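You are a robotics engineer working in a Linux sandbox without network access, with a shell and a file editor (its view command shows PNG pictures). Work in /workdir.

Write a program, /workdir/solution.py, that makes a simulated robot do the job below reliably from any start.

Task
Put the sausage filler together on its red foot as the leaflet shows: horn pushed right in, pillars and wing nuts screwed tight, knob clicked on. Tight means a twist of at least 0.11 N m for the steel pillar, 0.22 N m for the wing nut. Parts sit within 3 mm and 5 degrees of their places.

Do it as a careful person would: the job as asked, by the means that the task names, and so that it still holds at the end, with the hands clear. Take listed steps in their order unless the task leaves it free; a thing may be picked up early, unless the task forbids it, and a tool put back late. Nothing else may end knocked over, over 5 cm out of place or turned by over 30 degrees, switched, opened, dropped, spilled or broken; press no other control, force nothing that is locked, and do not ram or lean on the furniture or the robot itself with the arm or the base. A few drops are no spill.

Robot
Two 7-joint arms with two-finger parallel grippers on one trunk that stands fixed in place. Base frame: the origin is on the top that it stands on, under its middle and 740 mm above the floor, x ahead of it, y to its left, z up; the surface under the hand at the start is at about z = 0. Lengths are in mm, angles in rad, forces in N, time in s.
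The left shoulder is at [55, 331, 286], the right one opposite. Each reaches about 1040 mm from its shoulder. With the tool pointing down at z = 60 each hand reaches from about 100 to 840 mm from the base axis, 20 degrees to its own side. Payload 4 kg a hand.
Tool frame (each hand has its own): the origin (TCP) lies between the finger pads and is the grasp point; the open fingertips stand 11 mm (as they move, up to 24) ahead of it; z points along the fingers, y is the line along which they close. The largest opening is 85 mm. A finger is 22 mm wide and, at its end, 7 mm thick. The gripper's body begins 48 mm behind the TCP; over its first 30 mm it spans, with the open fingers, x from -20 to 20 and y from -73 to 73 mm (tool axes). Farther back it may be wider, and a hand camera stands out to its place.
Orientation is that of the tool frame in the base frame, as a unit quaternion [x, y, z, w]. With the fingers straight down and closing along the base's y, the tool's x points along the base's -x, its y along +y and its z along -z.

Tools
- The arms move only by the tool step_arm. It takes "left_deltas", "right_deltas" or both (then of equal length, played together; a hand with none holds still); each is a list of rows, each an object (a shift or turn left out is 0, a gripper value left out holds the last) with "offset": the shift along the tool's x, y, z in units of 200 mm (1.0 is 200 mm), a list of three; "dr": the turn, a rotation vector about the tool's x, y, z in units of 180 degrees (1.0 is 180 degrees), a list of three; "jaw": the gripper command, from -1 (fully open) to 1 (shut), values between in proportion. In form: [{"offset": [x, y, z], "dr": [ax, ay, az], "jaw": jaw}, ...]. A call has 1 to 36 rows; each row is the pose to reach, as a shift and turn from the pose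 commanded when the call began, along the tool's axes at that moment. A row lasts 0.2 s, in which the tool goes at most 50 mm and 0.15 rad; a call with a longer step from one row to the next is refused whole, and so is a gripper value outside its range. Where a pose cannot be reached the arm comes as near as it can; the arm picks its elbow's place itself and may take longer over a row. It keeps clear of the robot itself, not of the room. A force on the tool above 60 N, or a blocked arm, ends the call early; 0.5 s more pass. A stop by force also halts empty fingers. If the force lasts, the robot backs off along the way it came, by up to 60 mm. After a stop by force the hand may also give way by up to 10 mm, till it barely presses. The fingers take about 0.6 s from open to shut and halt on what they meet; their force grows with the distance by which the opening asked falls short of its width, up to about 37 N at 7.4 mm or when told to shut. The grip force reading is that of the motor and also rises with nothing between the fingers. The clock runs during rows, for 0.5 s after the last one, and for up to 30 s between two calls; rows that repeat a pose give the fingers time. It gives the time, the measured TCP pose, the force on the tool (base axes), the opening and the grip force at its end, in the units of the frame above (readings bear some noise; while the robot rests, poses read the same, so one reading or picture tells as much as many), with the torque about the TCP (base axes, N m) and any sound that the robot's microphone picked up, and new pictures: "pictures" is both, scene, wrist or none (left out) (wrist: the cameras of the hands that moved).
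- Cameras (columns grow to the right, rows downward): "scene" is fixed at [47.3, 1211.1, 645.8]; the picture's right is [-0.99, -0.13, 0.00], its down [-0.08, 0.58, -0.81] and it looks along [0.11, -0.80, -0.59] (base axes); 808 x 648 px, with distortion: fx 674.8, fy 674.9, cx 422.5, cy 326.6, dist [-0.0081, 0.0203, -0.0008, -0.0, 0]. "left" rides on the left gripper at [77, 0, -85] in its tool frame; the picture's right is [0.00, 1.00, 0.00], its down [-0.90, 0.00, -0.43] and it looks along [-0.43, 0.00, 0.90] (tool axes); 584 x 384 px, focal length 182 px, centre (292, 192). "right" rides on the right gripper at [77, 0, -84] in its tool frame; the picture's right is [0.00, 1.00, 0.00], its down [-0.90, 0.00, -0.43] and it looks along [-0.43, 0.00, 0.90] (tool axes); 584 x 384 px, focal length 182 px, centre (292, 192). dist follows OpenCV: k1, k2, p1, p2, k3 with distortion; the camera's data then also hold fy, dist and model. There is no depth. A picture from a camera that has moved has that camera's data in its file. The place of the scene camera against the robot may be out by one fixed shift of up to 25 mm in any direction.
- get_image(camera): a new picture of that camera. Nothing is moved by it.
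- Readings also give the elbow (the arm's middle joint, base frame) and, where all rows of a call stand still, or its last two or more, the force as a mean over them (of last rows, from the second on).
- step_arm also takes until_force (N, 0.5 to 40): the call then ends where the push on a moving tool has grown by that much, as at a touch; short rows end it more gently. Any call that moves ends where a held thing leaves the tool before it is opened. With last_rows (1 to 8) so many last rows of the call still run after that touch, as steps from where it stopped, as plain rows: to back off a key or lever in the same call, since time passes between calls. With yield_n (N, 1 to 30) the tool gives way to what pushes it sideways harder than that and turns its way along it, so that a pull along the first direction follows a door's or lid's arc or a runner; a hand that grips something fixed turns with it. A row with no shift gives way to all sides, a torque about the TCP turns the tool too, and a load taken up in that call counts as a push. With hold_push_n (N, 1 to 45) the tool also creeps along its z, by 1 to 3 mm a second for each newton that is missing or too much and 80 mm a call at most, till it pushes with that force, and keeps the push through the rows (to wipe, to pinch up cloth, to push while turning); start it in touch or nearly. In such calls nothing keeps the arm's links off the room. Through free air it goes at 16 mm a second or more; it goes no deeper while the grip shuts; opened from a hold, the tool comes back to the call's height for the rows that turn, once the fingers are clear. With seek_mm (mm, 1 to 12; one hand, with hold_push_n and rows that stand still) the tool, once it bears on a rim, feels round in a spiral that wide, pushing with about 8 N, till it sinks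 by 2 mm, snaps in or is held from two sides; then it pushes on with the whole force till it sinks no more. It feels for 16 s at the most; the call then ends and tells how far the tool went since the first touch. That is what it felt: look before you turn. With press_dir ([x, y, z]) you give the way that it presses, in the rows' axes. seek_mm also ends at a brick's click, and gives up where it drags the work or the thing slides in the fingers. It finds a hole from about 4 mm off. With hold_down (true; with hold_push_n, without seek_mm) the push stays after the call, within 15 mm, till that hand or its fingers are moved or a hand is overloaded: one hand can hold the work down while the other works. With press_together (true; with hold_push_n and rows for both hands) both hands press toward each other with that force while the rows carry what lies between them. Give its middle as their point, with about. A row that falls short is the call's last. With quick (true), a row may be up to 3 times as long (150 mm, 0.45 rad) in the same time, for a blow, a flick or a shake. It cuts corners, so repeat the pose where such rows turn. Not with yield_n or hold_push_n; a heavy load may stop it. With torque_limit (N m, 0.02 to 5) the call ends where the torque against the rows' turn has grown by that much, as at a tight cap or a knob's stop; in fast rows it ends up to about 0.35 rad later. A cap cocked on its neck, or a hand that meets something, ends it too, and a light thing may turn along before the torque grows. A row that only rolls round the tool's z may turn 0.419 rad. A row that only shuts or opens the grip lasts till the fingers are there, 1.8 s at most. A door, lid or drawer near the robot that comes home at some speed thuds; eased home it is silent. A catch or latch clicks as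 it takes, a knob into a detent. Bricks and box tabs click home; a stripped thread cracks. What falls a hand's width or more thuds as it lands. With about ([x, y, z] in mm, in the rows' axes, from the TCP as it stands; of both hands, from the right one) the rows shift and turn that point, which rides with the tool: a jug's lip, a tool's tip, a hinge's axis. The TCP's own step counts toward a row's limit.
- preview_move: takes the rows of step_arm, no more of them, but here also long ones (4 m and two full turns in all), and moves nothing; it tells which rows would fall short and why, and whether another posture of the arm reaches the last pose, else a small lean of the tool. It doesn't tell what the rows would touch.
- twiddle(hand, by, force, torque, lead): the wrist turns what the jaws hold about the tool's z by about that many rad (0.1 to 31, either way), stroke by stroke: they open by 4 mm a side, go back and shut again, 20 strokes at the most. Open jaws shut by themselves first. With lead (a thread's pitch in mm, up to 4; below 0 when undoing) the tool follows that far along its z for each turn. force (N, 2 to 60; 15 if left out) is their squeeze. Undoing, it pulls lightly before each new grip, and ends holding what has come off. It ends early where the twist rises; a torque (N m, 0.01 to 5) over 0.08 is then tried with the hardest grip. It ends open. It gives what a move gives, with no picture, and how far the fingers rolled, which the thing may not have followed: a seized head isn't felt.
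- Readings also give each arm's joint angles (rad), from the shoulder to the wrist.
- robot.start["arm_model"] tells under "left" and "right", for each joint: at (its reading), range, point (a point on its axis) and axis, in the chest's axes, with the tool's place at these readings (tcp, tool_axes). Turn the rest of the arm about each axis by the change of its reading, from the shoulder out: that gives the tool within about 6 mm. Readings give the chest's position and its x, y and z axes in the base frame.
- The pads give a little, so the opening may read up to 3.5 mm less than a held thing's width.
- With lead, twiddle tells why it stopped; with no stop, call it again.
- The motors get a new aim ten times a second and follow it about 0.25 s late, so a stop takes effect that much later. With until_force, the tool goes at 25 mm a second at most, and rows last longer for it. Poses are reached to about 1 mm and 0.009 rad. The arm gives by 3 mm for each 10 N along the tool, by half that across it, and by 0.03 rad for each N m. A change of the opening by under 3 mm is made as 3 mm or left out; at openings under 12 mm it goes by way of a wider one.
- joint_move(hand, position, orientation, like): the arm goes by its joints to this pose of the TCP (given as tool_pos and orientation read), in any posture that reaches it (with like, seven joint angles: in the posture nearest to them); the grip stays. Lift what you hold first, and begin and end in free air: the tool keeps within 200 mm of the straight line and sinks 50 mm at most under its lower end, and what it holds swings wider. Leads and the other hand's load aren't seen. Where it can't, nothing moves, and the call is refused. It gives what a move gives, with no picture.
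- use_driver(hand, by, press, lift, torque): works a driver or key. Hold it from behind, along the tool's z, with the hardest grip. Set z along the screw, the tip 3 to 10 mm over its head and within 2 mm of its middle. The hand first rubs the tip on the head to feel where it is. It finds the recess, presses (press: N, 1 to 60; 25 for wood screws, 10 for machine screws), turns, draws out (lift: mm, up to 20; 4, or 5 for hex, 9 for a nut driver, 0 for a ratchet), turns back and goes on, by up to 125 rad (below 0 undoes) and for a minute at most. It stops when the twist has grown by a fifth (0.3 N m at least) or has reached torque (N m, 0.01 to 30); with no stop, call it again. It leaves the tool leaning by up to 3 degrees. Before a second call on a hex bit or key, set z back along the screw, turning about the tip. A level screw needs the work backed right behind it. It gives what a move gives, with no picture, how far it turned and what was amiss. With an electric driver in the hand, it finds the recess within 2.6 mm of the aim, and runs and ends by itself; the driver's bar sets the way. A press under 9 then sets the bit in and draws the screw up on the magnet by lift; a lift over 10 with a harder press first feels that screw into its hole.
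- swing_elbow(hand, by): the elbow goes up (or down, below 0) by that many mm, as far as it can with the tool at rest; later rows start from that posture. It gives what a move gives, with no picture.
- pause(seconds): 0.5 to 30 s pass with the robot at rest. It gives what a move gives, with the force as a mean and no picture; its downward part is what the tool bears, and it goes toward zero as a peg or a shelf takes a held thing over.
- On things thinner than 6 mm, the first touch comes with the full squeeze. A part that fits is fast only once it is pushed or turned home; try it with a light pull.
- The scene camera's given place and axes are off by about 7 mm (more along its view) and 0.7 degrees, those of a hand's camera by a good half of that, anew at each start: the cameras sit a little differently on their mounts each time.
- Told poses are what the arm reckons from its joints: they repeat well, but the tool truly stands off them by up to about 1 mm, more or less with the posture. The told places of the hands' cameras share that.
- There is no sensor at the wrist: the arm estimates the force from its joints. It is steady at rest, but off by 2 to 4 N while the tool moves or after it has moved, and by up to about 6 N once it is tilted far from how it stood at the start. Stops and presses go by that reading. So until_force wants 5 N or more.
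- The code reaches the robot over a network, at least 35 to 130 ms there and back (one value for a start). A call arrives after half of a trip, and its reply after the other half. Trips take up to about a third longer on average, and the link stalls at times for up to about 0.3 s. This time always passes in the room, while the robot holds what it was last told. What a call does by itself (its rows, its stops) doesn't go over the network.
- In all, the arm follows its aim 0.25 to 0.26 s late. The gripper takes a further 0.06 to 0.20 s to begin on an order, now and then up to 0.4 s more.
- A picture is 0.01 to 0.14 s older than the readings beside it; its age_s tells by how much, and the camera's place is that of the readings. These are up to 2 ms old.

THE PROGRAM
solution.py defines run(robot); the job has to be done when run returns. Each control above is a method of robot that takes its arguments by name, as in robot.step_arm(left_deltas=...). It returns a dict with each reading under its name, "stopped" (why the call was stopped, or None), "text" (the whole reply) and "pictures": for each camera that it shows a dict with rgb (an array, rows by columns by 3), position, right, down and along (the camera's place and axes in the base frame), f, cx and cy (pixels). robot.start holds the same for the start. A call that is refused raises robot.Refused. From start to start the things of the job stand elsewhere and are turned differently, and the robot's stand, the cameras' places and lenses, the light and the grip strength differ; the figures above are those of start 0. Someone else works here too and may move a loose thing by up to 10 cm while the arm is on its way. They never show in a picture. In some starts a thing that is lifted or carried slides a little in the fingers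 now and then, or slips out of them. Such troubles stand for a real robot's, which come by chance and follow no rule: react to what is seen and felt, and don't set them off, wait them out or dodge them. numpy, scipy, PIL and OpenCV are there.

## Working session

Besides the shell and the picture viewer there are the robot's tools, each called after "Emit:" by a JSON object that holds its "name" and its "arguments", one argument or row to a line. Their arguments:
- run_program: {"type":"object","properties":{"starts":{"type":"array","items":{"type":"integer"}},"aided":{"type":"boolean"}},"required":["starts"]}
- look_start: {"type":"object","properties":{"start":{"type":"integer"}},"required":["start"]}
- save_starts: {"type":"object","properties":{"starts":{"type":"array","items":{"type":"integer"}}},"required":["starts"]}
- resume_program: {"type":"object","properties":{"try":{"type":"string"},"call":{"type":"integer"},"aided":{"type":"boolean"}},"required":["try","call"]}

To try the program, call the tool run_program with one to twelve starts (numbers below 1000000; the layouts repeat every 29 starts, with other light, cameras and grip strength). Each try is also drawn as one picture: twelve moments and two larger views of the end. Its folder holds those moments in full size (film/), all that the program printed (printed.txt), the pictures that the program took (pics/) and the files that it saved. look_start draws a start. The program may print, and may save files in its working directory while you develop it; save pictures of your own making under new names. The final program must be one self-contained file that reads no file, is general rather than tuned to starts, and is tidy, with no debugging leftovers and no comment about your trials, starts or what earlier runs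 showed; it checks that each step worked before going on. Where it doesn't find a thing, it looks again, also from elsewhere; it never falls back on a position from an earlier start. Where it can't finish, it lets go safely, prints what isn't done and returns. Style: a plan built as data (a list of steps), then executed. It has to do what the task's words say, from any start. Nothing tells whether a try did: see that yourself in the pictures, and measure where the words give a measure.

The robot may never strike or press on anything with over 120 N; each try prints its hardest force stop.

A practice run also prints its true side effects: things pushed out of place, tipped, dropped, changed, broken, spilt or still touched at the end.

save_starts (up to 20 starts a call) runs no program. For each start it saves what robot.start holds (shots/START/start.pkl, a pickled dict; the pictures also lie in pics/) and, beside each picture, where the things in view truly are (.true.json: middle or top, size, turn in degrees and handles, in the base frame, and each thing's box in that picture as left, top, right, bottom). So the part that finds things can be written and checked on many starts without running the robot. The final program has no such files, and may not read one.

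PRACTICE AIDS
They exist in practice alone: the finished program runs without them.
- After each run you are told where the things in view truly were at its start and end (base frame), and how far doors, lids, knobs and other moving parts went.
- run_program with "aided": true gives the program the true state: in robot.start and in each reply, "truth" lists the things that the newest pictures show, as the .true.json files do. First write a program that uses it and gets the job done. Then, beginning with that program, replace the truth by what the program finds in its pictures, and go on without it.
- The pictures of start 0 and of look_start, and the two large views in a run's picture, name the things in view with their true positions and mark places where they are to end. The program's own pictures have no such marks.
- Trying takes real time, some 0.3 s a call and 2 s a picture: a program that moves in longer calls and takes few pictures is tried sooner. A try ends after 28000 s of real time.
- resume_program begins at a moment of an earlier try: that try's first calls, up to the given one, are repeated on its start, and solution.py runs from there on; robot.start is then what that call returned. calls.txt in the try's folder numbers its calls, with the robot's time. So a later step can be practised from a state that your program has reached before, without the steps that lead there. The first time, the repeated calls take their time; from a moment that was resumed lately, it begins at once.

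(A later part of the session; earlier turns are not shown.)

```bash
cd /workdir && cat src/70_job.py
```

```text
# ------------------------------------------------------------------ moving about

OVER_PARTS, SHORT_WAY = 178.0, 150.0
HELD_FAST = np.array([2, 0.3, 0.4, 0.005, 0.03, 0.02])
HELD_LOOSELY = np.array([5, 0.3, 5, 0.005, 0.2, 0.02])


@dataclass
class Cargo:
    """A part in the fingers, with its pose in the tool's axes."""

    part: Part
    grip: Grip
    held: Pose


class Hands:
    """Looks, takes and carries, with one arm at a time while the other waits at the side."""

    def __init__(self, rig, bench):
        self.rig, self.bench = rig, bench
        self.arm = self.cargo = None

    def bulk(self):
        """Points on the hand and on what it holds, in the tool's axes."""
        cargo = self.cargo
        if not cargo:
            return hand_points(WIDEST)
        return np.vstack([hand_points(cargo.grip.opening), cargo.held.apply(cargo.part.kind.shape.points)])

    def free_level(self, poses, floor):
        """The lowest height at which the hand and what it holds clear the floor and all things at these poses."""
        room, points = self.bench.room(self.cargo and self.cargo.part), self.bulk()
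        lack = max(max(room.overlap(placed, 20) + 25, floor - placed[:, 2].min())
                   for placed in (pose.apply(points) for pose in poses))
        return min(HIGH + 20, poses[0].p[2] + lack)

    def fly(self, goal, floor):
        """Go to the pose, or as low over it as is free."""
        arm, height = self.arm, goal.p[2] if self.cargo else HIGH - 70
        level = self.free_level(arm.way(arm.pose.at_height(height), goal.at_height(height)), floor)
        start = min(level + arm.sag, HIGH + 20)
        if arm.pose.p[2] < start - 5:
            arm.rise(start)
        if not self.cargo and arm.opening < WIDEST - 2:
            arm.grip(WIDEST)
        arm.swing(goal.at_height(max(level, goal.p[2])))

    def fly_over(self, goal):
        """Fly the empty hand above all loose parts, and on a long way also above tall things not charted."""
        if length((goal.p - self.arm.pose.p)[:2]) > SHORT_WAY:
            self.fly(goal, TALLEST)
            if self.arm.pose.p[2] < goal.p[2] + 15:
                return
        self.fly(goal, OVER_PARTS)

    def descend(self, goal):
        """Go straight down to the pose, on guard for a touch."""
        if self.arm.feel(goal.moved(4 * Z), 9, pace=5):
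            raise Obstacle(f"something is in the way at {self.arm.pose.p.round()}")
        self.arm.move(goal)

    def park(self):
        arm = self.arm
        self.fly_over(arm.perch(arm.shoulder + 570 * heading(1.2 * arm.outward)).moved(40 * Z))

    def use(self, arm):
        if self.arm not in (None, arm):
            self.park()
        self.arm = arm

    def sweep(self, arm, shift):
        """Pictures from a zigzag along this arm's half of the table."""
        self.use(arm)
        views = []
        for k, y in enumerate(np.arange(-30, 900, 60)):
            go = arm.move if k % 5 else self.fly_over
            go(Pose(np.array([310 + shift + 25 * (-1) ** k, arm.outward * y, HIGH + 10]),
                    pointing_down(arm.outward * PI / 2, -max(0, y - 600) / 600)))
            views.append(arm.look())
        return views

    def circle(self, arm, point):
        """Pictures from four sides, with the hand as low over the point as is safe."""
        self.use(arm)
        poses = [arm.perch(point, roll) for roll in (-2.3, -0.8, 0.8, 2.3)]
        level, views = self.free_level(poses, OVER_PARTS), []
        for pose in poses:
            self.fly_over(pose.at_height(level))
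            views.append(arm.look())
        return views

    def check_place(self, part, view, least=SEEN):
        before = part.middle
        shown = self.bench.confirm(part, [view], least)
        part.lost |= part.distance(before) > 8
        if part.lost:
            raise Trouble(f"the {part.kind.name} is not where it was")
        return shown

    def glance(self, wanted, least=SEEN):
        """See that this part and the tall ones near the hand still stand where they did; tells how well it shows."""
        view = self.arm.look()
        for part in self.bench.loose(wanted):
            corners = part.pose.apply(part.kind.shape.corners)
            if corners[:, 2].max() > 40 and part.distance(view.tool.p) < 180 and view.shows(corners).mean() > 0.9:
                self.check_place(part, view)
        return self.check_place(wanted, view, least)

    def approach(self, move, tool):
        """Come down to just over the tool's pose, given in the part's axes, and see on the way where the part lies."""
        arm, part = move.arm, move.part
        self.use(arm)
        self.fly_over(part.pose @ tool)
        shown = self.glance(part)
        arm.move((part.pose @ tool).at_height(arm.pose.p[2]), move.grip.opening)
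        self.descend((part.pose @ tool).moved(45 * Z))
        self.glance(part, max(SEEN, shown / 2))

    def drag(self, move):
        """Press the fingertips on the part and pull it over the table; it then has to be found anew."""
        arm, part, pull = move.arm, move.part, move.end.p - move.start.p
        tool = part.pose.inverse() @ move.start @ move.grip.tool
        self.approach(move, tool)
        part.lost = True
        self.descend((part.pose @ tool).moved(6 * Z))
        arm.feel((part.pose @ tool).moved(max(-12, 2 - move.start.p[2]) * Z), 5)
        downward = (-arm.pose.R[2]).tolist()
        arm.play([arm.pose] * 5 + line(arm.pose, arm.pose.moved(pull), 4), hold_push_n=8, press_dir=downward)
        arm.move(arm.pose.moved(40 * Z))

    def take(self, move):
        arm, part, pinch = move.arm, move.part, move.grip.pinch
        part.pose = move.start
        self.approach(move, move.grip.tool)
        try:
            self.descend(part.pose @ move.grip.tool)
            arm.grip(pinch.squeeze)
            if abs(arm.opening - pinch.width) > 3:
                raise Trouble(f"the grip on the {part.kind.name} reads {arm.opening} mm")
        except Trouble:
            self.bench.give_up(part)
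            raise
        meant, actual = move.grip.tool.inverse(), arm.pose.inverse() @ part.pose
        slide = (actual.apply(pinch.point) - meant.apply(pinch.point)) * (1, 0, 1)
        held = meant.nudged(np.r_[slide, turn_of(actual.R @ meant.R.T) * Y], np.array(pinch.point))
        self.cargo = Cargo(part, move.grip, held)

    def holds(self):
        pinch = self.cargo and self.cargo.grip.pinch
        return pinch and self.arm.opening > max(pinch.squeeze + 1.2, pinch.width / 2)

    def see_cargo(self):
        """Find how the part sits in the fingers, where it may have slid or, if long, swung; tells whether it shows."""
        view, cargo = self.arm.look(), self.cargo
        shape, pinched = cargo.part.kind.shape, np.array(cargo.grip.pinch.point, float)

        def from_guess(drop, swing, spread=HELD_LOOSELY):
            guess = (view.tool @ cargo.held.nudged(np.r_[0 * Y, swing * Y], pinched)).moved(-drop * Z)
            return fit(shape, guess, [view], spread, (4, 3, 2, 1.5, 1.5), view.tool.R, pinched)

        swings = (-0.5, -0.25, 0.25, 0.5) if length(pinched) > 80 else ()
        fast = from_guess(0, 0, HELD_FAST)
        loose = best_of([from_guess(drop, 0) for drop in (0, 5, 10)] + [from_guess(0, swing) for swing in swings])
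        seen = loose if loose.support > max(FAIRLY_SEEN, 1.65 * fast.support) else fast
        if seen.support > SEEN:
            cargo.held = view.tool.inverse() @ seen.pose
        return seen.support > SEEN

    def carry_over(self, pose):
        """Bring the part over this pose by the way on which it would fall least far."""
        arm, goal = self.arm, pose @ self.cargo.held.inverse()
        first, second = Airway(arm, self.bulk(), arm.pose, goal).lowest(self.bench, self.cargo.part)
        try:
            arm.follow([first[0].at_height(max(first[0].p[2], arm.pose.p[2])), *first[1:]])
            self.fly(second[0], OVER_TABLE)
            arm.follow(second)
        except Hindrance:
            self.fly(goal, OVER_TABLE)
        if not self.holds():
            raise Trouble("the fingers are empty")

    def let_go(self, pose):
        self.arm.grip(self.cargo.grip.opening)
        self.cargo.part.pose, self.cargo = pose, None

    def set_down(self, pose):
        """Lower the part till it touches, and let go; it counts as lost if it did not come down as meant."""
        arm, cargo = self.arm, self.cargo
        self.carry_over(pose)
        early = arm.feel(pose.moved(16 * Z) @ cargo.held.inverse(), 9, pace=5)
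        cargo.part.lost = early or not self.see_cargo()
        if not early:
            arm.feel(pose.moved(-30 * Z) @ cargo.held.inverse(), 5)
        self.let_go(pose)
        if cargo.part.lost:
            raise Trouble(f"the {cargo.part.kind.name} did not come down as meant")


# ------------------------------------------------------------------ fitting

PITCH, CATCH_TURN = 1.25, 3.0
ATTEMPTS = 12
SPIRAL = [0.72 * np.sqrt(k) * heading(2.4 * k) for k in range(1, 50)]
HOPS = [0.012 * Z, -0.012 * Z, *SPIRAL[:16], 0.024 * Z, -0.024 * Z, *SPIRAL[16:]]  # two shifts and a turn


class Job(Hands):
    """Carries out the steps of a plan, checks each, and sets right what has gone wrong."""

    def __init__(self, robot, plan):
        rig = Rig(robot)
        shoulders = [arm.shoulder for arm in rig.arms]
        super().__init__(rig, Bench([step.kind for step in plan], rig.readings["chest position"], shoulders))
        self.plan, self.planner, self.missing, self.doubts = plan, None, [], []
        self.feet = {}  # the foot's pose as each arm reckons it

    def get_bearings(self):
        """Find the foot, true up the hands' cameras on it, find the parts and chart all else."""
        bench, foot = self.bench, self.bench.foot
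        for self.arm in reversed(self.rig.arms):
            self.park()
        for shift in (0, -40, 40):
            sweeps = {arm: self.sweep(arm, shift) for arm in self.rig.arms}
            views = sum(sweeps.values(), [])
            bench.search(Overview(views, (310, 0), (200, 760)), [foot])
            if not foot.lost:
                break
        else:
            raise Trouble("the foot is not to be seen")
        bench.chart(sweeps.values())
        for arm in reversed(self.rig.arms):
            if foot.distance(arm.shoulder) < 700:
                near = [view for view in sweeps[arm] if foot.distance(view.camera().p) < 200]
                foot.pose = self.feet[arm] = fit(FOOT, foot.pose, self.circle(arm, foot.pose.p) + near, ON_TABLE,
                                                 (12, 8, 6, 4, 3, 2, 1.5, 1.5), lens=arm.lens).pose
        bench.search(self.kit_overview(views), bench.parts)
        bench.chart(sweeps.values())
        assembly = [(KINDS[step.kind].shape, foot.pose @ step.seat.moved(k * step.entry * step.out))
                    for step in self.plan for k in (0, 1)]
        self.planner = Planner(bench, list(self.feet), assembly)

    def kit_overview(self, views):
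        foot = self.bench.foot
        near = [view for view in views if foot.distance(view.camera().p) < 620]
        return Overview(near, (280, foot.pose.p[1]), (300, 450))

    def look_round(self, point, step=None, least=LIKELY):
        """Check the things near the point, and look for those that are lost; for a step's part also on the filler."""
        arm = min(self.feet, key=lambda arm: length((arm.perch(point).p - point)[:2]) + 20 * (arm is not self.arm))
        bench, views = self.bench, self.circle(arm, point)
        for part in bench.known(bench.foot):
            if not part.fitted and part.distance(point) < 150:
                bench.confirm(part, views)
        table = Overview(views, point, (230, 230), bench.things())
        if step and bench.foot.distance(point) < 130:
            bench.search(table, bench.parts, strayed=True, least=2 * least)
            self.seek_on_filler(step, views, 1.6 * least)
        bench.search(table, bench.parts, strayed=True, least=least)

    def seek_on_filler(self, step, views, least):
        """Look for the step's part along the way to its seat, and then on all that stands out from the filler."""
        bench, foot = self.bench, self.feet[self.arm]
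        part = next((part for part in bench.parts if part.lost and part.kind.name == step.kind), None)
        poses = [foot @ seat.moved(gap * step.out) for gap in range(0, step.entry, 5)
                 for seat in spun(step.seat, 7 if step.threaded else 1)]
        if part:
            bench.seek_on_seat(part, poses, views, step.shown)
            bench.search(Overview(views, foot.p, (90, 120), bench.things()), [part], True, least, LEDGES)

    def recover(self, step):
        """After trouble: put down what the hand holds, and look where things have gone."""
        place, dropped = self.arm.pose.p, self.cargo and not self.holds()
        if dropped:
            self.cargo.part.lost = True
            self.let_go(self.bench.landing(self.cargo.part, self.arm.pose @ self.cargo.held))
        elif self.cargo:
            self.see_cargo()
            self.set_down(self.planner.spot_for(self.arm, self.cargo))
        else:
            self.arm.grip(max(self.arm.opening, min(self.arm.opening + 12, 40)))
        self.look_round(place, step if dropped else None)
        for part in self.bench.parts:
            if part.lost and part.pose and part.distance(place) > 100:
                self.look_round(part.middle)
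            part.pose = None if part.lost else part.pose

    def look_everywhere(self, shift, least):
        bench, views = self.bench, sum((self.sweep(arm, shift) for arm in self.feet), [])
        overview = Overview(views, (300, bench.foot.pose.p[1]), (360, 700), bench.things())
        bench.search(overview, bench.parts, strayed=True, least=least)

    def find(self, step):
        """Sweep the table anew for parts that have gone missing; there has to be a loose one for this step."""
        bench = self.bench

        def at_hand():
            return any(part.kind.name == step.kind for part in bench.loose())

        for shift, least in ((-40, LIKELY), (40, LIKELY / 2)):
            if not at_hand() or any(part.lost and part not in self.missing for part in bench.parts[2:]):
                self.look_everywhere(shift, least)
            if not at_hand():
                self.look_round(bench.foot.pose.p, step, least)
        self.missing = [part for part in bench.parts if part.lost]
        if not at_hand():
            bench.letdowns.clear()
            raise Trouble(f"no loose {step.kind} is to be seen")

    def insert(self, step, seat):
        """Feel the part into its seat, and step aside a little wherever it catches."""
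        arm, out, across = self.arm, self.feet[self.arm].R @ step.out, self.feet[self.arm].R[:, 1]
        self.carry_over(seat.moved(step.entry * out))
        self.descend(seat.moved(step.entry * out + 14 * Z) @ self.cargo.held.inverse())
        if not self.see_cargo():
            raise Trouble(f"the {step.kind} does not show in the fingers")
        to_tool = self.cargo.held.inverse()
        if step.threaded and -to_tool.R[2, 2] < np.cos(0.1):
            raise Trouble(f"the {step.kind} sits askew in the fingers")
        aim, centre, gap, hops, rim = seat, seat, step.entry, iter(HOPS), 0
        for lift in (8, 4):
            arm.move(aim.moved(gap * out + lift * Z) @ to_tool)
        while True:
            arm.move(aim.moved(gap * out) @ to_tool)
            for force in (step.force, 2.5 * step.force):
                arm.feel(aim.moved(-3 * out) @ to_tool, force)
                short = ((arm.pose @ self.cargo.held).p - seat.p) @ out
                if not step.proud < short < step.snug:
                    break
            rim = max(rim, short)
            if short < max(step.proud, rim - 2.5) and self.catch_thread() if step.threaded else short < step.proud:
                return
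            if short < gap - 15:
                centre, hops, rim = aim, iter(HOPS), short
            gap, hop = max(rim, step.proud) + 4, next(hops, None)
            arm.move(arm.pose.moved(((step.entry if hop is None else gap) + 4 - short) * out))
            if hop is None:
                raise Trouble(f"the {step.kind} does not go in")
            aim = centre.nudged(np.r_[hop[0] * across + hop[1] * np.cross(across, out), hop[2] * out])
            arm.move(aim.moved((gap + 4) * out) @ to_tool)

    def catch_thread(self):
        """Give the part its first half turn under a light push; tells whether it then holds a pull."""
        arm, foot_of_part = self.arm, self.cargo.held.p
        turned = arm.pose.nudged(np.r_[0, 0, 0, -CATCH_TURN * Z], foot_of_part)
        arm.play(line(arm.pose, turned, about=foot_of_part), hold_push_n=8)
        pressed = arm.pose
        arm.feel(pressed.moved(7 * Z), 18, pace=1.5)
        return arm.pose.p[2] < pressed.p[2] + 1.0

    def tighten_pillar(self, part, grip):
        self.arm.move(Pose((part.pose @ grip.tool).p + 3 * Z, pointing_down(self.arm.pose.yaw)))
        for _ in range(5):
            reply = self.rig.call("twiddle", hand=self.arm.side, by=28, force=20, torque=0.3, lead=PITCH)
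            if "rose to the torque" in reply["text"] and reply["fingers rolled"] < 0.06:
                return
        raise Trouble("the pillar does not come tight")

    def tighten_nut(self, part, grip):
        """Half turns with a wide new grip for each, till the wings force the fingers apart, which takes 0.4 N m."""
        arm = self.arm
        for stroke in range(14):
            arm.grip(48)
            arm.spin(PI)
            arm.move(Pose((part.pose @ grip.tool).p + max(0, 5 - stroke * PITCH / 2) * Z, pointing_down(arm.pose.yaw)))
            arm.grip(0)
            snug, halfway, wary = arm.opening, arm.pose.yaw - PI / 2, stroke > 7
            if abs(snug - grip.pinch.width) > 2:
                raise Trouble("the wings are not between the fingers")
            for _ in range(30):
                left = PI / 2 + wrap(arm.pose.yaw - halfway)
                if left < 0.06:
                    break
                wary |= arm.spin(-0.12 if wary else -left, torque_limit=0.45)
                if arm.opening > snug + 0.8:
                    part.pose = upright(*part.pose.p, arm.pose.yaw)
                    return arm.grip(grip.opening)
        raise Trouble("the wing nut does not come tight")

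    def press_ring(self, part, _):
        """Push it down the spigot with a fingertip on either side, first on the line along which it was held."""
        arm = self.arm
        held = arm.pose.yaw - wrap(arm.pose.yaw - self.feet[arm].yaw - PI / 4, PI / 2)
        across = held + np.copysign(PI / 2, wrap(arm.perch(part.pose.p).yaw - held))
        for force, yaw in product((9, 16), (held, across)):
            down = Pose(part.pose.apply(RING.corners.max(0) * Z) + fingertip(55) * Z, pointing_down(yaw))
            self.fly_over(down)
            arm.move(down.at_height(arm.pose.p[2]), 46)
            self.descend(down.moved(26 * Z))
            arm.feel(down, 6)
            for opening in (46, 51, 55):
                arm.play([down.at_height(arm.pose.p[2])] * 6, opening, hold_push_n=force)
            short = arm.pose.p[2] - down.p[2]
            arm.grip(66)
            if short < -6.5:
                raise Trouble("the ring is not to be felt on the spigot")
            if short < 2:
                return
        raise Trouble("the ring does not go down the spigot")

    def press_knob(self, part, _):
        arm = self.arm
        over = Pose(part.pose.apply(KNOB.corners.max(0) * Z) + (fingertip(0) + 5) * Z, pointing_down(arm.pose.yaw))
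        arm.move(arm.pose.at_height(over.p[2] + 20))
        arm.move(over.moved(20 * Z), 0)
        self.descend(over)
        for push in (12, 24, 36, 45):
            arm.play([arm.pose] * 6, hold_push_n=push)
            if self.rig.snaps:
                return
        raise Trouble("the knob does not click")

    def shows_in_place(self, part):
        """Whether the part is seen where it belongs, from more sides if the first picture leaves doubt."""
        arm = self.arm
        arm.rise(max(arm.pose.p[2] + 30, self.free_level([arm.pose], 0)))
        arm.grip(WIDEST)
        for look in (lambda: [arm.look()], lambda: self.circle(arm, part.middle)):
            seen = locate(part.kind, part.pose, look(), (6, 4, 2.5, 1.5, 1.5), self.bench.screens(part), ON_SEAT)
            if seen.support > FAIRLY_SEEN and length(seen.pose.apply(part.kind.shape.middle) - part.middle) < 4:
                return True
        return False

    def follow_up(self, step, part, doubt):
        """After a failed check: note the doubt if the part is on its seat after all; else it has to be fitted anew."""
        seat, place = part.pose, part.middle
        part.fitted, part.lost = False, True
        self.look_round(place, step)
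        if part.lost or length(part.middle - place) > step.proud + 1:
            raise doubt
        part.pose, part.fitted = seat, True
        self.doubts.append(str(doubt))

    def carry_out(self, step):
        """Make the next move for this step; tells whether it was the one that fits the part."""
        self.find(step)
        move = self.planner.next_move(step)
        setbacks, self.rig.snaps = self.planner.setbacks, 0
        setbacks[move.part, move.arm, id(move.grip)] += 0.5
        try:
            (self.take if move.grip.opening else self.drag)(move)
        except (Hindrance, Obstacle) as trouble:
            setbacks[move.part, move.arm] += EXTRA_MOVE * isinstance(trouble, Hindrance)
            setbacks[move.part, move.arm, id(move.grip)] += EXTRA_MOVE
            raise
        if not self.cargo:
            self.recover(step)
            return False
        if not move.fits:
            self.set_down(move.end)
            return False
        seat = self.feet[self.arm] @ self.bench.foot.pose.inverse() @ move.end
        try:
            self.insert(step, seat)
        except Trouble:
            fell_on_seat = not self.holds() and length(((self.arm.pose @ self.cargo.held).p - seat.p)[:2]) < 15
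            if not (step.drop and fell_on_seat):
                raise
        self.let_go(upright(*seat.p, (self.arm.pose @ self.cargo.held).yaw))
        move.part.fitted = True
        try:
            if step.secure:
                step.secure(self, move.part, move.grip)
            if not self.shows_in_place(move.part):
                raise Trouble(f"the {step.kind} does not show in its place")
        except Trouble as doubt:
            self.follow_up(step, move.part, doubt)
        return True

    def do(self, step):
        troubles, upset = 0, False
        for _ in range(3 * ATTEMPTS):
            try:
                if upset:
                    self.recover(step)
                    upset = False
                if self.carry_out(step):
                    return
            except Trouble as trouble:
                print(f"{step.kind}: {trouble}")
                troubles, upset = troubles + 1, True
                if troubles == ATTEMPTS:
                    break
        raise Trouble(f"the {step.kind} could not be fitted")

    def withdraw(self):
        """Put down whatever the hand still holds, and take it out of the way."""
        with suppress(Trouble):
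            if self.holds():
                self.set_down(self.planner.spot_for(self.arm, self.cargo))
        with suppress(Trouble):
            if self.holds():
                self.arm.feel(self.arm.pose.at_height(0), 5, pace=5)
                self.let_go(self.arm.pose @ self.cargo.held)
        with suppress(Trouble):
            if self.arm:
                self.park()
```

```bash
cd /workdir && cat src/55_bench.py src/60_moves.py
```

```text
# ------------------------------------------------------------------ the bench

SEEN, FAIRLY_SEEN, CLEARLY_SEEN = 0.22, 0.35, 0.55
LIKELY = 0.12
LEDGES = range(24, 205, 12)
MAST = Shape(rod(50, 0, 110), box((-120, 74), (-30, 30), (0, 110)), rod(24, 110, 400))
ARM_BASE = Shape(rod(50, 0, 400))


class Bench:
    """What is known of the table: the kit's things, and the room that everything else takes up."""

    def __init__(self, names, chest, shoulders):
        self.parts = [Part(KINDS[name]) for name in ("foot", "block", *names)]
        self.foot, self.block = self.parts[:2]
        self.posts = [(MAST, upright(*chest[:2]))] + [(ARM_BASE, upright(*place[:2])) for place in shoulders]
        self.others = Room()
        self.kit_area, self.survey, self.first_places, self.letdowns = None, [], [], []

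    def known(self, *but):
        return [part for part in self.parts if not part.lost and part not in but]

    def loose(self, *but):
        return [part for part in self.known(*but) if part.kind.pinches and not part.fitted]

    def things(self, *but):
        return [part.thing for part in self.known(*but)] + self.posts

    def screens(self, part):
        """The things that may hide some of this part."""
        return [(shape, pose) for shape, pose in self.things(part) if part.distance(pose.apply(shape.middle)) < 180]

    def room(self, *but, extra=()):
        """The room that is taken up, also by lost parts that may still be where they were."""
        things = [part.thing for part in self.parts if part.pose and part not in but]
        return self.others.with_things([*things, *extra])

    def landing(self, part, pose):
        """The part's pose when it has fallen straight down from this one."""
        points = pose.apply(part.kind.shape.points)
        return pose.moved(np.clip(self.room(part).overlap(points, 12), -points[:, 2].min(), 0) * Z)

    def give_up(self, part):
        """Count the part as lost, and put less trust in further sightings of it at this place."""
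        part.lost = True
        self.letdowns.append(Part(part.kind, part.pose))

    def chart(self, sweeps):
        """Take note of all that is no part of the kit, and of the area over which the kit is spread."""
        clouds = [relief(view, (before, after)) for sweep in sweeps
                  for before, view, after in zip(sweep, sweep[1:], sweep[2:])]
        kit = [part.thing for part in self.known()]
        self.others = Room().with_points(clouds).without(kit, 20).without(self.posts, 45)
        self.survey, self.first_places = sum(sweeps, []), [Part(part.kind, part.pose) for part in self.known()]
        self.kit_area = Delaunay(np.vstack([part.pose.apply(part.kind.shape.corners)[:, :2] for part in self.known()]))

    def confirm(self, part, views, least=SEEN):
        """Bring the part's place up to date and tell how well it shows; it is lost if it does not show there."""
        def from_guess(shift):
            return locate(part.kind, part.pose.moved(shift), views, (2.5, 2, 1.5, 1.5), self.screens(part))

        seen = from_guess(0)
        if seen.support < CLEARLY_SEEN:
            seen = best_of([seen, *map(from_guess, ring_of(3.5, 6) + ring_of(7, 10))])
        if seen.support < least:
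            self.give_up(part)
        else:
            part.pose = seen.pose
        return seen.support

    def letdowns_at(self, found):
        return sum(other.kind is found.kind and other.distance(found.middle) < 20
                   and abs(other.pose.R[2] @ found.pose.R[2]) > 0.9 for other in self.letdowns)

    def seek_on_seat(self, part, poses, views, least):
        """See whether a lost part has come to rest at one of these poses on the way to its seat, straight or cocked."""
        def from_guesses(tilts, spread, bar):
            for pose, tilt in product(poses, tilts):
                laid = locate(part.kind, pose.nudged(np.r_[0 * Z, tilt]), views, (6, 4, 2.5, 1.5), screens, spread)
                yield laid.support - bar - 0.05 * self.letdowns_at(Part(part.kind, laid.pose)), laid.pose

        screens = self.screens(Part(part.kind, poses[0]))
        fits = list(from_guesses([0 * Z], ON_SEAT, least))
        if max(margin for margin, _ in fits) < 0.2:
            fits += from_guesses(ring_of(0.2, 8) + ring_of(0.5, 12), ASKEW, max(least + 0.03, 0.47))
        margin, pose = max(fits, key=lambda found: found[0])
        if margin > 0:
            part.pose, part.lost = pose, False

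    def is_borne(self, part):
        """Whether the table or some known thing reaches up to about the height of the part's underside."""
        points = part.pose.apply(part.kind.shape.points)
        below = self.room().grown(4)[Room.cells(points)]
        return np.abs(np.maximum(below, 0) - points[:, 2].min()).min() < 9

    def examine(self, sighting, views, strayed, least):
        """Rate a sighting by its edges too.

        A part that has strayed may rest askew on other things, and edges that were there at first are not its own.
        """
        likeness, part = sighting
        kind, screens = part.kind, self.screens(part)
        if self.others.overlap(part.middle[None], 0) > part.middle[2] + 25:
            return Sighting(0, part)
        laid, old = locate(kind, part.pose, views, (3, 2, 1.5), screens), 0
        if strayed and not any(first.kind is kind and first.distance(part.middle) < 25 for first in self.first_places):
            old = locate(kind, laid.pose, self.survey, (2, 1.5)).support
        if strayed and likeness * (max(CLEARLY_SEEN, laid.support + 0.25) - old) > least:
            footprint = laid.pose.apply(kind.shape.points) * (1, 1, 0)
            propped = bool(self.others.with_things(screens).overlap(footprint, 2) > 2)
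            fits = [locate(kind, pose, views, (4, 3, 2, 1.5), screens, ASKEW if propped else ON_TABLE)
                    for pose in part.lookalikes(propped)]
            laid = best_of([laid._replace(support=laid.support + 0.03), *fits])
        found, support = Part(kind, kind.settled(laid.pose)), laid.support - old
        return Sighting((0.9 if support > CLEARLY_SEEN else 0.7) ** self.letdowns_at(found) * likeness * support, found)

    def search(self, overview, parts, strayed=False, least=LIKELY, floors=(0, 12)):
        """Give each lost part the best sighting of its kind that no other thing accounts for."""
        sightings = []
        for kind, floor in product({part.kind: None for part in parts if part.lost}, floors):
            rests = [Rest(rest.tilt, rest.level + floor, rest.floor + floor) for rest in kind.rests
                     if strayed or not (floor or rest.tilt.any())]
            sightings += [self.examine(sighting, overview.views, strayed, least) for sighting in
                          overview.sightings(kind, rests) if not floor or self.is_borne(sighting.part)]
        for rating, found in sorted(sightings, key=lambda sighting: -sighting.rating):
            seeker = next((part for part in parts if part.lost and part.kind is found.kind), None)
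            if seeker and rating > least and not any(
                    other.holds(found) or found.holds(other) for other in self.known()):
                seeker.pose, seeker.lost = found.pose, False
                if self.others.overlap(found.middle[None], 0) > 0:
                    self.others = self.others.without([found.thing], 20)

    def free_spots(self, room, shape, poses, count=6):
        """These poses of the shape, moved to the roomiest places amid the kit that lie well apart from each other."""
        space = CELL * cv2.distanceTransform(np.uint8(room.heights == BARE), cv2.DIST_L2, 5)
        places = np.array([*product(range(200, 500, 10), self.foot.pose.p[1] + np.arange(-400, 400, 10), [0])])
        places = places[self.kit_area.find_simplex(places[:, :2]) >= 0]
        gaps = np.array([space[Room.cells(places[:, None] + pose.apply(shape.points[::4]))].min(0) for pose in poses])
        spots = []
        for k in np.argsort(-gaps.max(0)):
            if len(spots) < count and all(length(places[k] - places[spot]) > 90 for spot in spots):
                spots.append(k)
        return [pose.moved(places[k]) for k in spots for pose, gap in zip(poses, gaps[:, k]) if gap > 12]
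# ------------------------------------------------------------------ choosing moves

STEEPEST = 1.14
CROWDING = {20: 0.0, 12: 0.3, 6: 1.0, 2: 3.0}
EXTRA_MOVE = 4.0
PLAYS = (12, 6)  # how much wider than the part the fingers open

TILTS = np.radians([*range(-180, 180, 15), -115, -22.5, -7.5, 7.5, 22.5, 115])
SHIFTS = np.array([*product(np.arange(-8, 9.0), [0], np.arange(0, -20, -0.25))])

Grip = namedtuple("Grip", "pinch tilt tool opening lever flaw")
Move = namedtuple("Move", "part arm grip start end fits")


def is_feasible(tool):
    return -tool.R[2, 2] > np.cos(STEEPEST) and abs(tool.R[2, 1]) < 0.35


@cache
def grips(kind, play):
    """The tool's poses on such a part, in the part's axes, shifted where the fingers would meet the table."""
    found = []
    for pinch, flip, tilt in product(kind.pinches, (0, PI), TILTS):
        axes, opening = pointing_down(pinch.yaw + flip, tilt), round(pinch.width + play)
        tool = Pose(pinch.point + (pinch.bite - fingertip(pinch.width)) * axes[:, 2], axes)
        tips = np.outer((-11, 11), X) + fingertip(pinch.width) * Z
        depths = np.minimum(pinch.bite + SHIFTS[:, 2], 11 - np.abs(SHIFTS[:, 0]))
        flaws = np.maximum(min(pinch.bite, 4) - depths, 0) + np.abs(SHIFTS) @ (0.03, 0, 0.01)
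        lying = [pose for pose in (kind.resting(rest) @ tool for rest in kind.rests) if is_feasible(pose)]
        clear = [pose.apply(tips)[:, 2].min() + SHIFTS @ pose.R[2] > 1.99 for pose in lying]
        for k in {np.argmin(flaws + 99 * ~(first & second)) for first, second in product(clear, clear)}:
            shifted = tool @ upright(*SHIFTS[k])
            if flaws[k] < 4.5 and not touches_hand(shifted.inverse().apply(kind.shape.points), opening):
                found.append(Grip(pinch, abs(tilt), shifted, opening, kind.shape.middle - pinch.point, flaws[k]))
    return found


@cache
def pokes():
    """Poses of the shut hand, as grips on nothing, with the lowest edge of the fingertips at the origin."""
    found = []
    for yaw, tilt in product(np.radians(range(0, 360, 30)), (0, -0.35, 0.35, -0.7, 0.7)):
        axes = pointing_down(yaw, tilt)
        tool = Pose(axes @ (11 * np.sign(tilt), 0, -fingertip(0)), axes)
        found.append(Grip(Pinch(0 * Z, 0, 0), abs(tilt), tool, 0, 0 * Z, 0))
    return found


def reach_points(grip):
    """The hand on its way to a grip: still open, and as far down as the closing fingers will come."""
    return hand_points(grip.opening) + (fingertip(grip.pinch.width) - fingertip(grip.opening)) * Z


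class Planner:
    """Weighs arms and grips for taking a part to its seat, if need be by way of a free spot."""

    def __init__(self, bench, arms, assembly):
        self.bench, self.arms, self.assembly = bench, arms, assembly
        self.setbacks, self.play = Counter(), PLAYS[0]

    def effort(self, arm, grip, pose, room, step=None):
        """What it costs to have the hand on the part at this pose, which is on the table or at a step's seat."""
        tool, threaded = pose @ grip.tool, step and step.threaded
        if not is_feasible(tool) or step and grip.tilt > grip.pinch.lean:
            return np.inf
        slack = arm.slack(tool, bool(threaded))
        if slack < 0:
            return np.inf
        points = tool.apply(reach_points(grip))
        if step:
            out = self.bench.foot.pose.R @ step.out
            slack = min(slack, arm.slack(tool.moved(step.entry * out)))
            points = np.vstack([points + step.drop * out, points + step.entry * out])
        if slack < 0 or points[:, 2].min() < 1:
            return np.inf
        crowding = next((cost for margin, cost in CROWDING.items() if room.overlap(points, margin) < 0), np.inf)
        unbalanced = length((pose.R @ grip.lever)[:2]) / 40
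        leaning = (12 if step else 4) * np.arccos(min(-tool.R[2, 2], 1)) ** 2 + 5 * abs(tool.R[2, 1])
        return crowding + unbalanced + leaning + grip.flaw / 2 + 6 * max(0, 0.25 - slack)

    def options(self, kind, poses, room, step=None):
        """For each arm and grip, the least effort over the poses, and which pose has it."""
        efforts = np.array([[self.effort(arm, grip, pose, room, step) for pose in poses]
                            for arm, grip in product(self.arms, grips(kind, self.play))])
        return efforts.min(1), [poses[k] for k in efforts.argmin(1)]

    def set_downs(self, part, rests):
        """Poses on free spots, out of the way of the filler to come."""
        room = self.bench.room(extra=self.assembly + self.bench.posts)
        for lying in [part.kind.resting(rest) for rest in rests if not rest.floor]:
            yaws = np.radians(range(0, 360 // len(part.kind.alike(lying)), 30))
            yield from self.bench.free_spots(room, part.kind.shape, [upright(0, 0, 0, yaw) @ lying for yaw in yaws])

    def spot_for(self, arm, cargo):
        """Where to put down a part that is in the fingers."""
        part, kind, grip = cargo.part, cargo.part.kind, cargo.grip._replace(tool=cargo.held.inverse())
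        room = self.bench.room(part, extra=self.bench.posts)
        poses = [pose for spot in self.set_downs(part, kind.rests) for pose in kind.alike(spot)]
        efforts = [self.effort(arm, grip, pose, room) + length(pose.p - arm.pose.p) / 200 - 3 * pose.R[2, 2]
                   for pose in poses]
        if min(efforts, default=np.inf) == np.inf:
            poses = kind.alike(part.pose)
            efforts = [self.effort(arm, grip, pose, room) for pose in poses]
        if min(efforts) == np.inf:
            raise Trouble(f"there is no room to put the {kind.name} down")
        return poses[np.argmin(efforts)]

    def detour(self, part, spot, shunned):
        """What counts against a spot: a long way round, and being near points where the hand will need room."""
        nearness = sum(max(0, 170 - length((spot.p - point)[:2])) for point in shunned)
        return (part.distance(spot.p) + self.bench.foot.distance(spot.p)) / 500 + nearness / 40

    def first_move(self, part, step, ignored=(), shunned=()):
        """The effort and the first move of the best way to the step's seat, or without a step to a free spot."""
        kind, room = part.kind, self.bench.room(part, *ignored, extra=self.bench.posts)
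        choices = list(product(self.arms, grips(kind, self.play)))
        taking, starts = self.options(kind, kind.alike(part.pose), room)
        taking = taking + [self.setbacks[part, arm] + self.setbacks[part, arm, id(grip)] for arm, grip in choices]
        if step:
            seats = spun(self.bench.foot.pose @ step.seat, step.ways or kind.symmetry)
            last, ends = self.options(kind, seats, room, step)
            entering = self.bench.foot.pose @ step.seat.moved(step.entry * step.out)
            if room.overlap(entering.apply(kind.shape.points), 4) > -2:
                last = last + np.inf
        else:
            last, ends = np.array([0 if grip.tilt == 0 <= grip.pinch.lean else np.inf for _, grip in choices]), None
        stops = [(last, ends, 0.0)] if step else []
        if not step or (taking + last).min() > EXTRA_MOVE:
            rests = kind.rests[:1] if part.pose.R[2, 2] > 0.8 else kind.rests
            spots = [self.options(kind, kind.alike(pose), room) for pose in self.set_downs(part, rests)]
            onward = [EXTRA_MOVE + (efforts + last).min() for efforts, _ in spots]
            for (efforts, poses), direct in zip(spots, onward):
                relayed = [EXTRA_MOVE + (efforts + other).min() + rest for (other, _), rest in zip(spots, onward)]
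                stops.append((efforts + self.detour(part, poses[0], shunned), poses, min(direct, *relayed)))
        ways = [((taking + efforts).min() + rest, (taking + efforts).argmin(), poses) for efforts, poses, rest in stops]
        effort, k, poses = min(ways, key=lambda way: way[0], default=(np.inf, 0, starts))
        return effort, Move(part, *choices[k], starts[k], poses[k], poses is ends)

    def clearing_move(self, part, step):
        """The effort and the move that take the nearest loose part that is in this one's way to a free spot."""
        ends = [part.middle] + ([self.bench.foot.pose.apply(step.seat.p + step.entry * step.out)] if step else [])
        near = sorted(self.bench.loose(part), key=lambda other: min(map(other.distance, ends)))[:6]
        for count, other in enumerate(near, 1):
            if self.first_move(part, step, near[:count])[0] < np.inf:
                return self.first_move(other, None, shunned=ends)
        return np.inf, None

    def dragging_move(self, part, _):
        """The effort and the move that pull a low part with the fingertips to where there is room to grip it.

        One that lies on its side is pulled along its axis: a round one then doesn't roll, and a flat one tips back.
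        """
        kind, room = part.kind, self.bench.room(part, extra=self.bench.posts)
        body, own = part.pose.apply(kind.shape.points), Room().with_things([part.thing])
        places = part.pose.apply([pinch.point for pinch in kind.pinches])
        tops = [upright(*place[:2], own.heights[Room.cells(place)]) for place in places]
        starts = [(arm, poke, top, self.effort(arm, poke, top, room) + self.setbacks[part, arm, id(poke)])
                  for arm, poke, top in product(self.arms, pokes(), tops) if 0 < top.p[2] < 65]
        starts, ways = sorted(starts, key=lambda start: start[-1])[:20], []
        for pull in ring_of(50, 12) + ring_of(100, 12):
            taking = self.options(kind, kind.alike(part.pose.moved(pull)), room)[0].min()
            snags = sum(room.overlap(body + share * pull, 0) > 0 for share in np.linspace(0.2, 1, 9))
            crosswise = (not part.pose.stands) * length(np.cross(pull, part.pose.R[:, 2]))
            for arm, poke, top, effort in starts:
                effort += max(self.effort(arm, poke, top.moved(share * pull), room) for share in (0.5, 1))
                ways.append((effort + min(taking, 15) + 2 * snags + crosswise / 15 + length(pull) / 50,
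                             Move(part, arm, poke, top, top.moved(pull), False)))
        return min(ways, key=lambda way: way[0], default=(np.inf, None))

    def unblocked_move(self, parts, step):
        """The best first move of one of these parts, or else one that clears its way or drags it clear."""
        means = [*product(PLAYS, (self.first_move, self.clearing_move)), (PLAYS[0], self.dragging_move)]
        for self.play, choose in means:
            effort, move = min((choose(part, step) for part in parts), key=lambda way: way[0])
            if effort < np.inf:
                return move
        for part in parts:
            self.bench.give_up(part)
        raise Trouble(f"there is no room to move the {parts[0].kind.name}")

    def next_move(self, step):
        """What to move next for this step; parts that it would shut in are shifted first."""
        candidates = [part for part in self.bench.loose() if part.kind.name == step.kind]
        seated = (candidates[0].kind.shape, self.bench.foot.pose @ step.seat)
        before = self.bench.room(*self.bench.loose(), extra=self.bench.posts)
        after = before.with_things([seated])
        for part in self.bench.loose(*candidates[:len(candidates) == 1]):
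            if part.distance(seated[1].p) < 200:
                poses = part.kind.alike(part.pose)
                now, later = [self.options(part.kind, poses, room)[0].min() for room in (before, after)]
                covered = Room().with_things([seated]).overlap(part.pose.apply(part.kind.shape.points), 6) > 0
                if covered or later > now + 2:
                    return self.unblocked_move([part], None)
        return self.unblocked_move(candidates, step)
```

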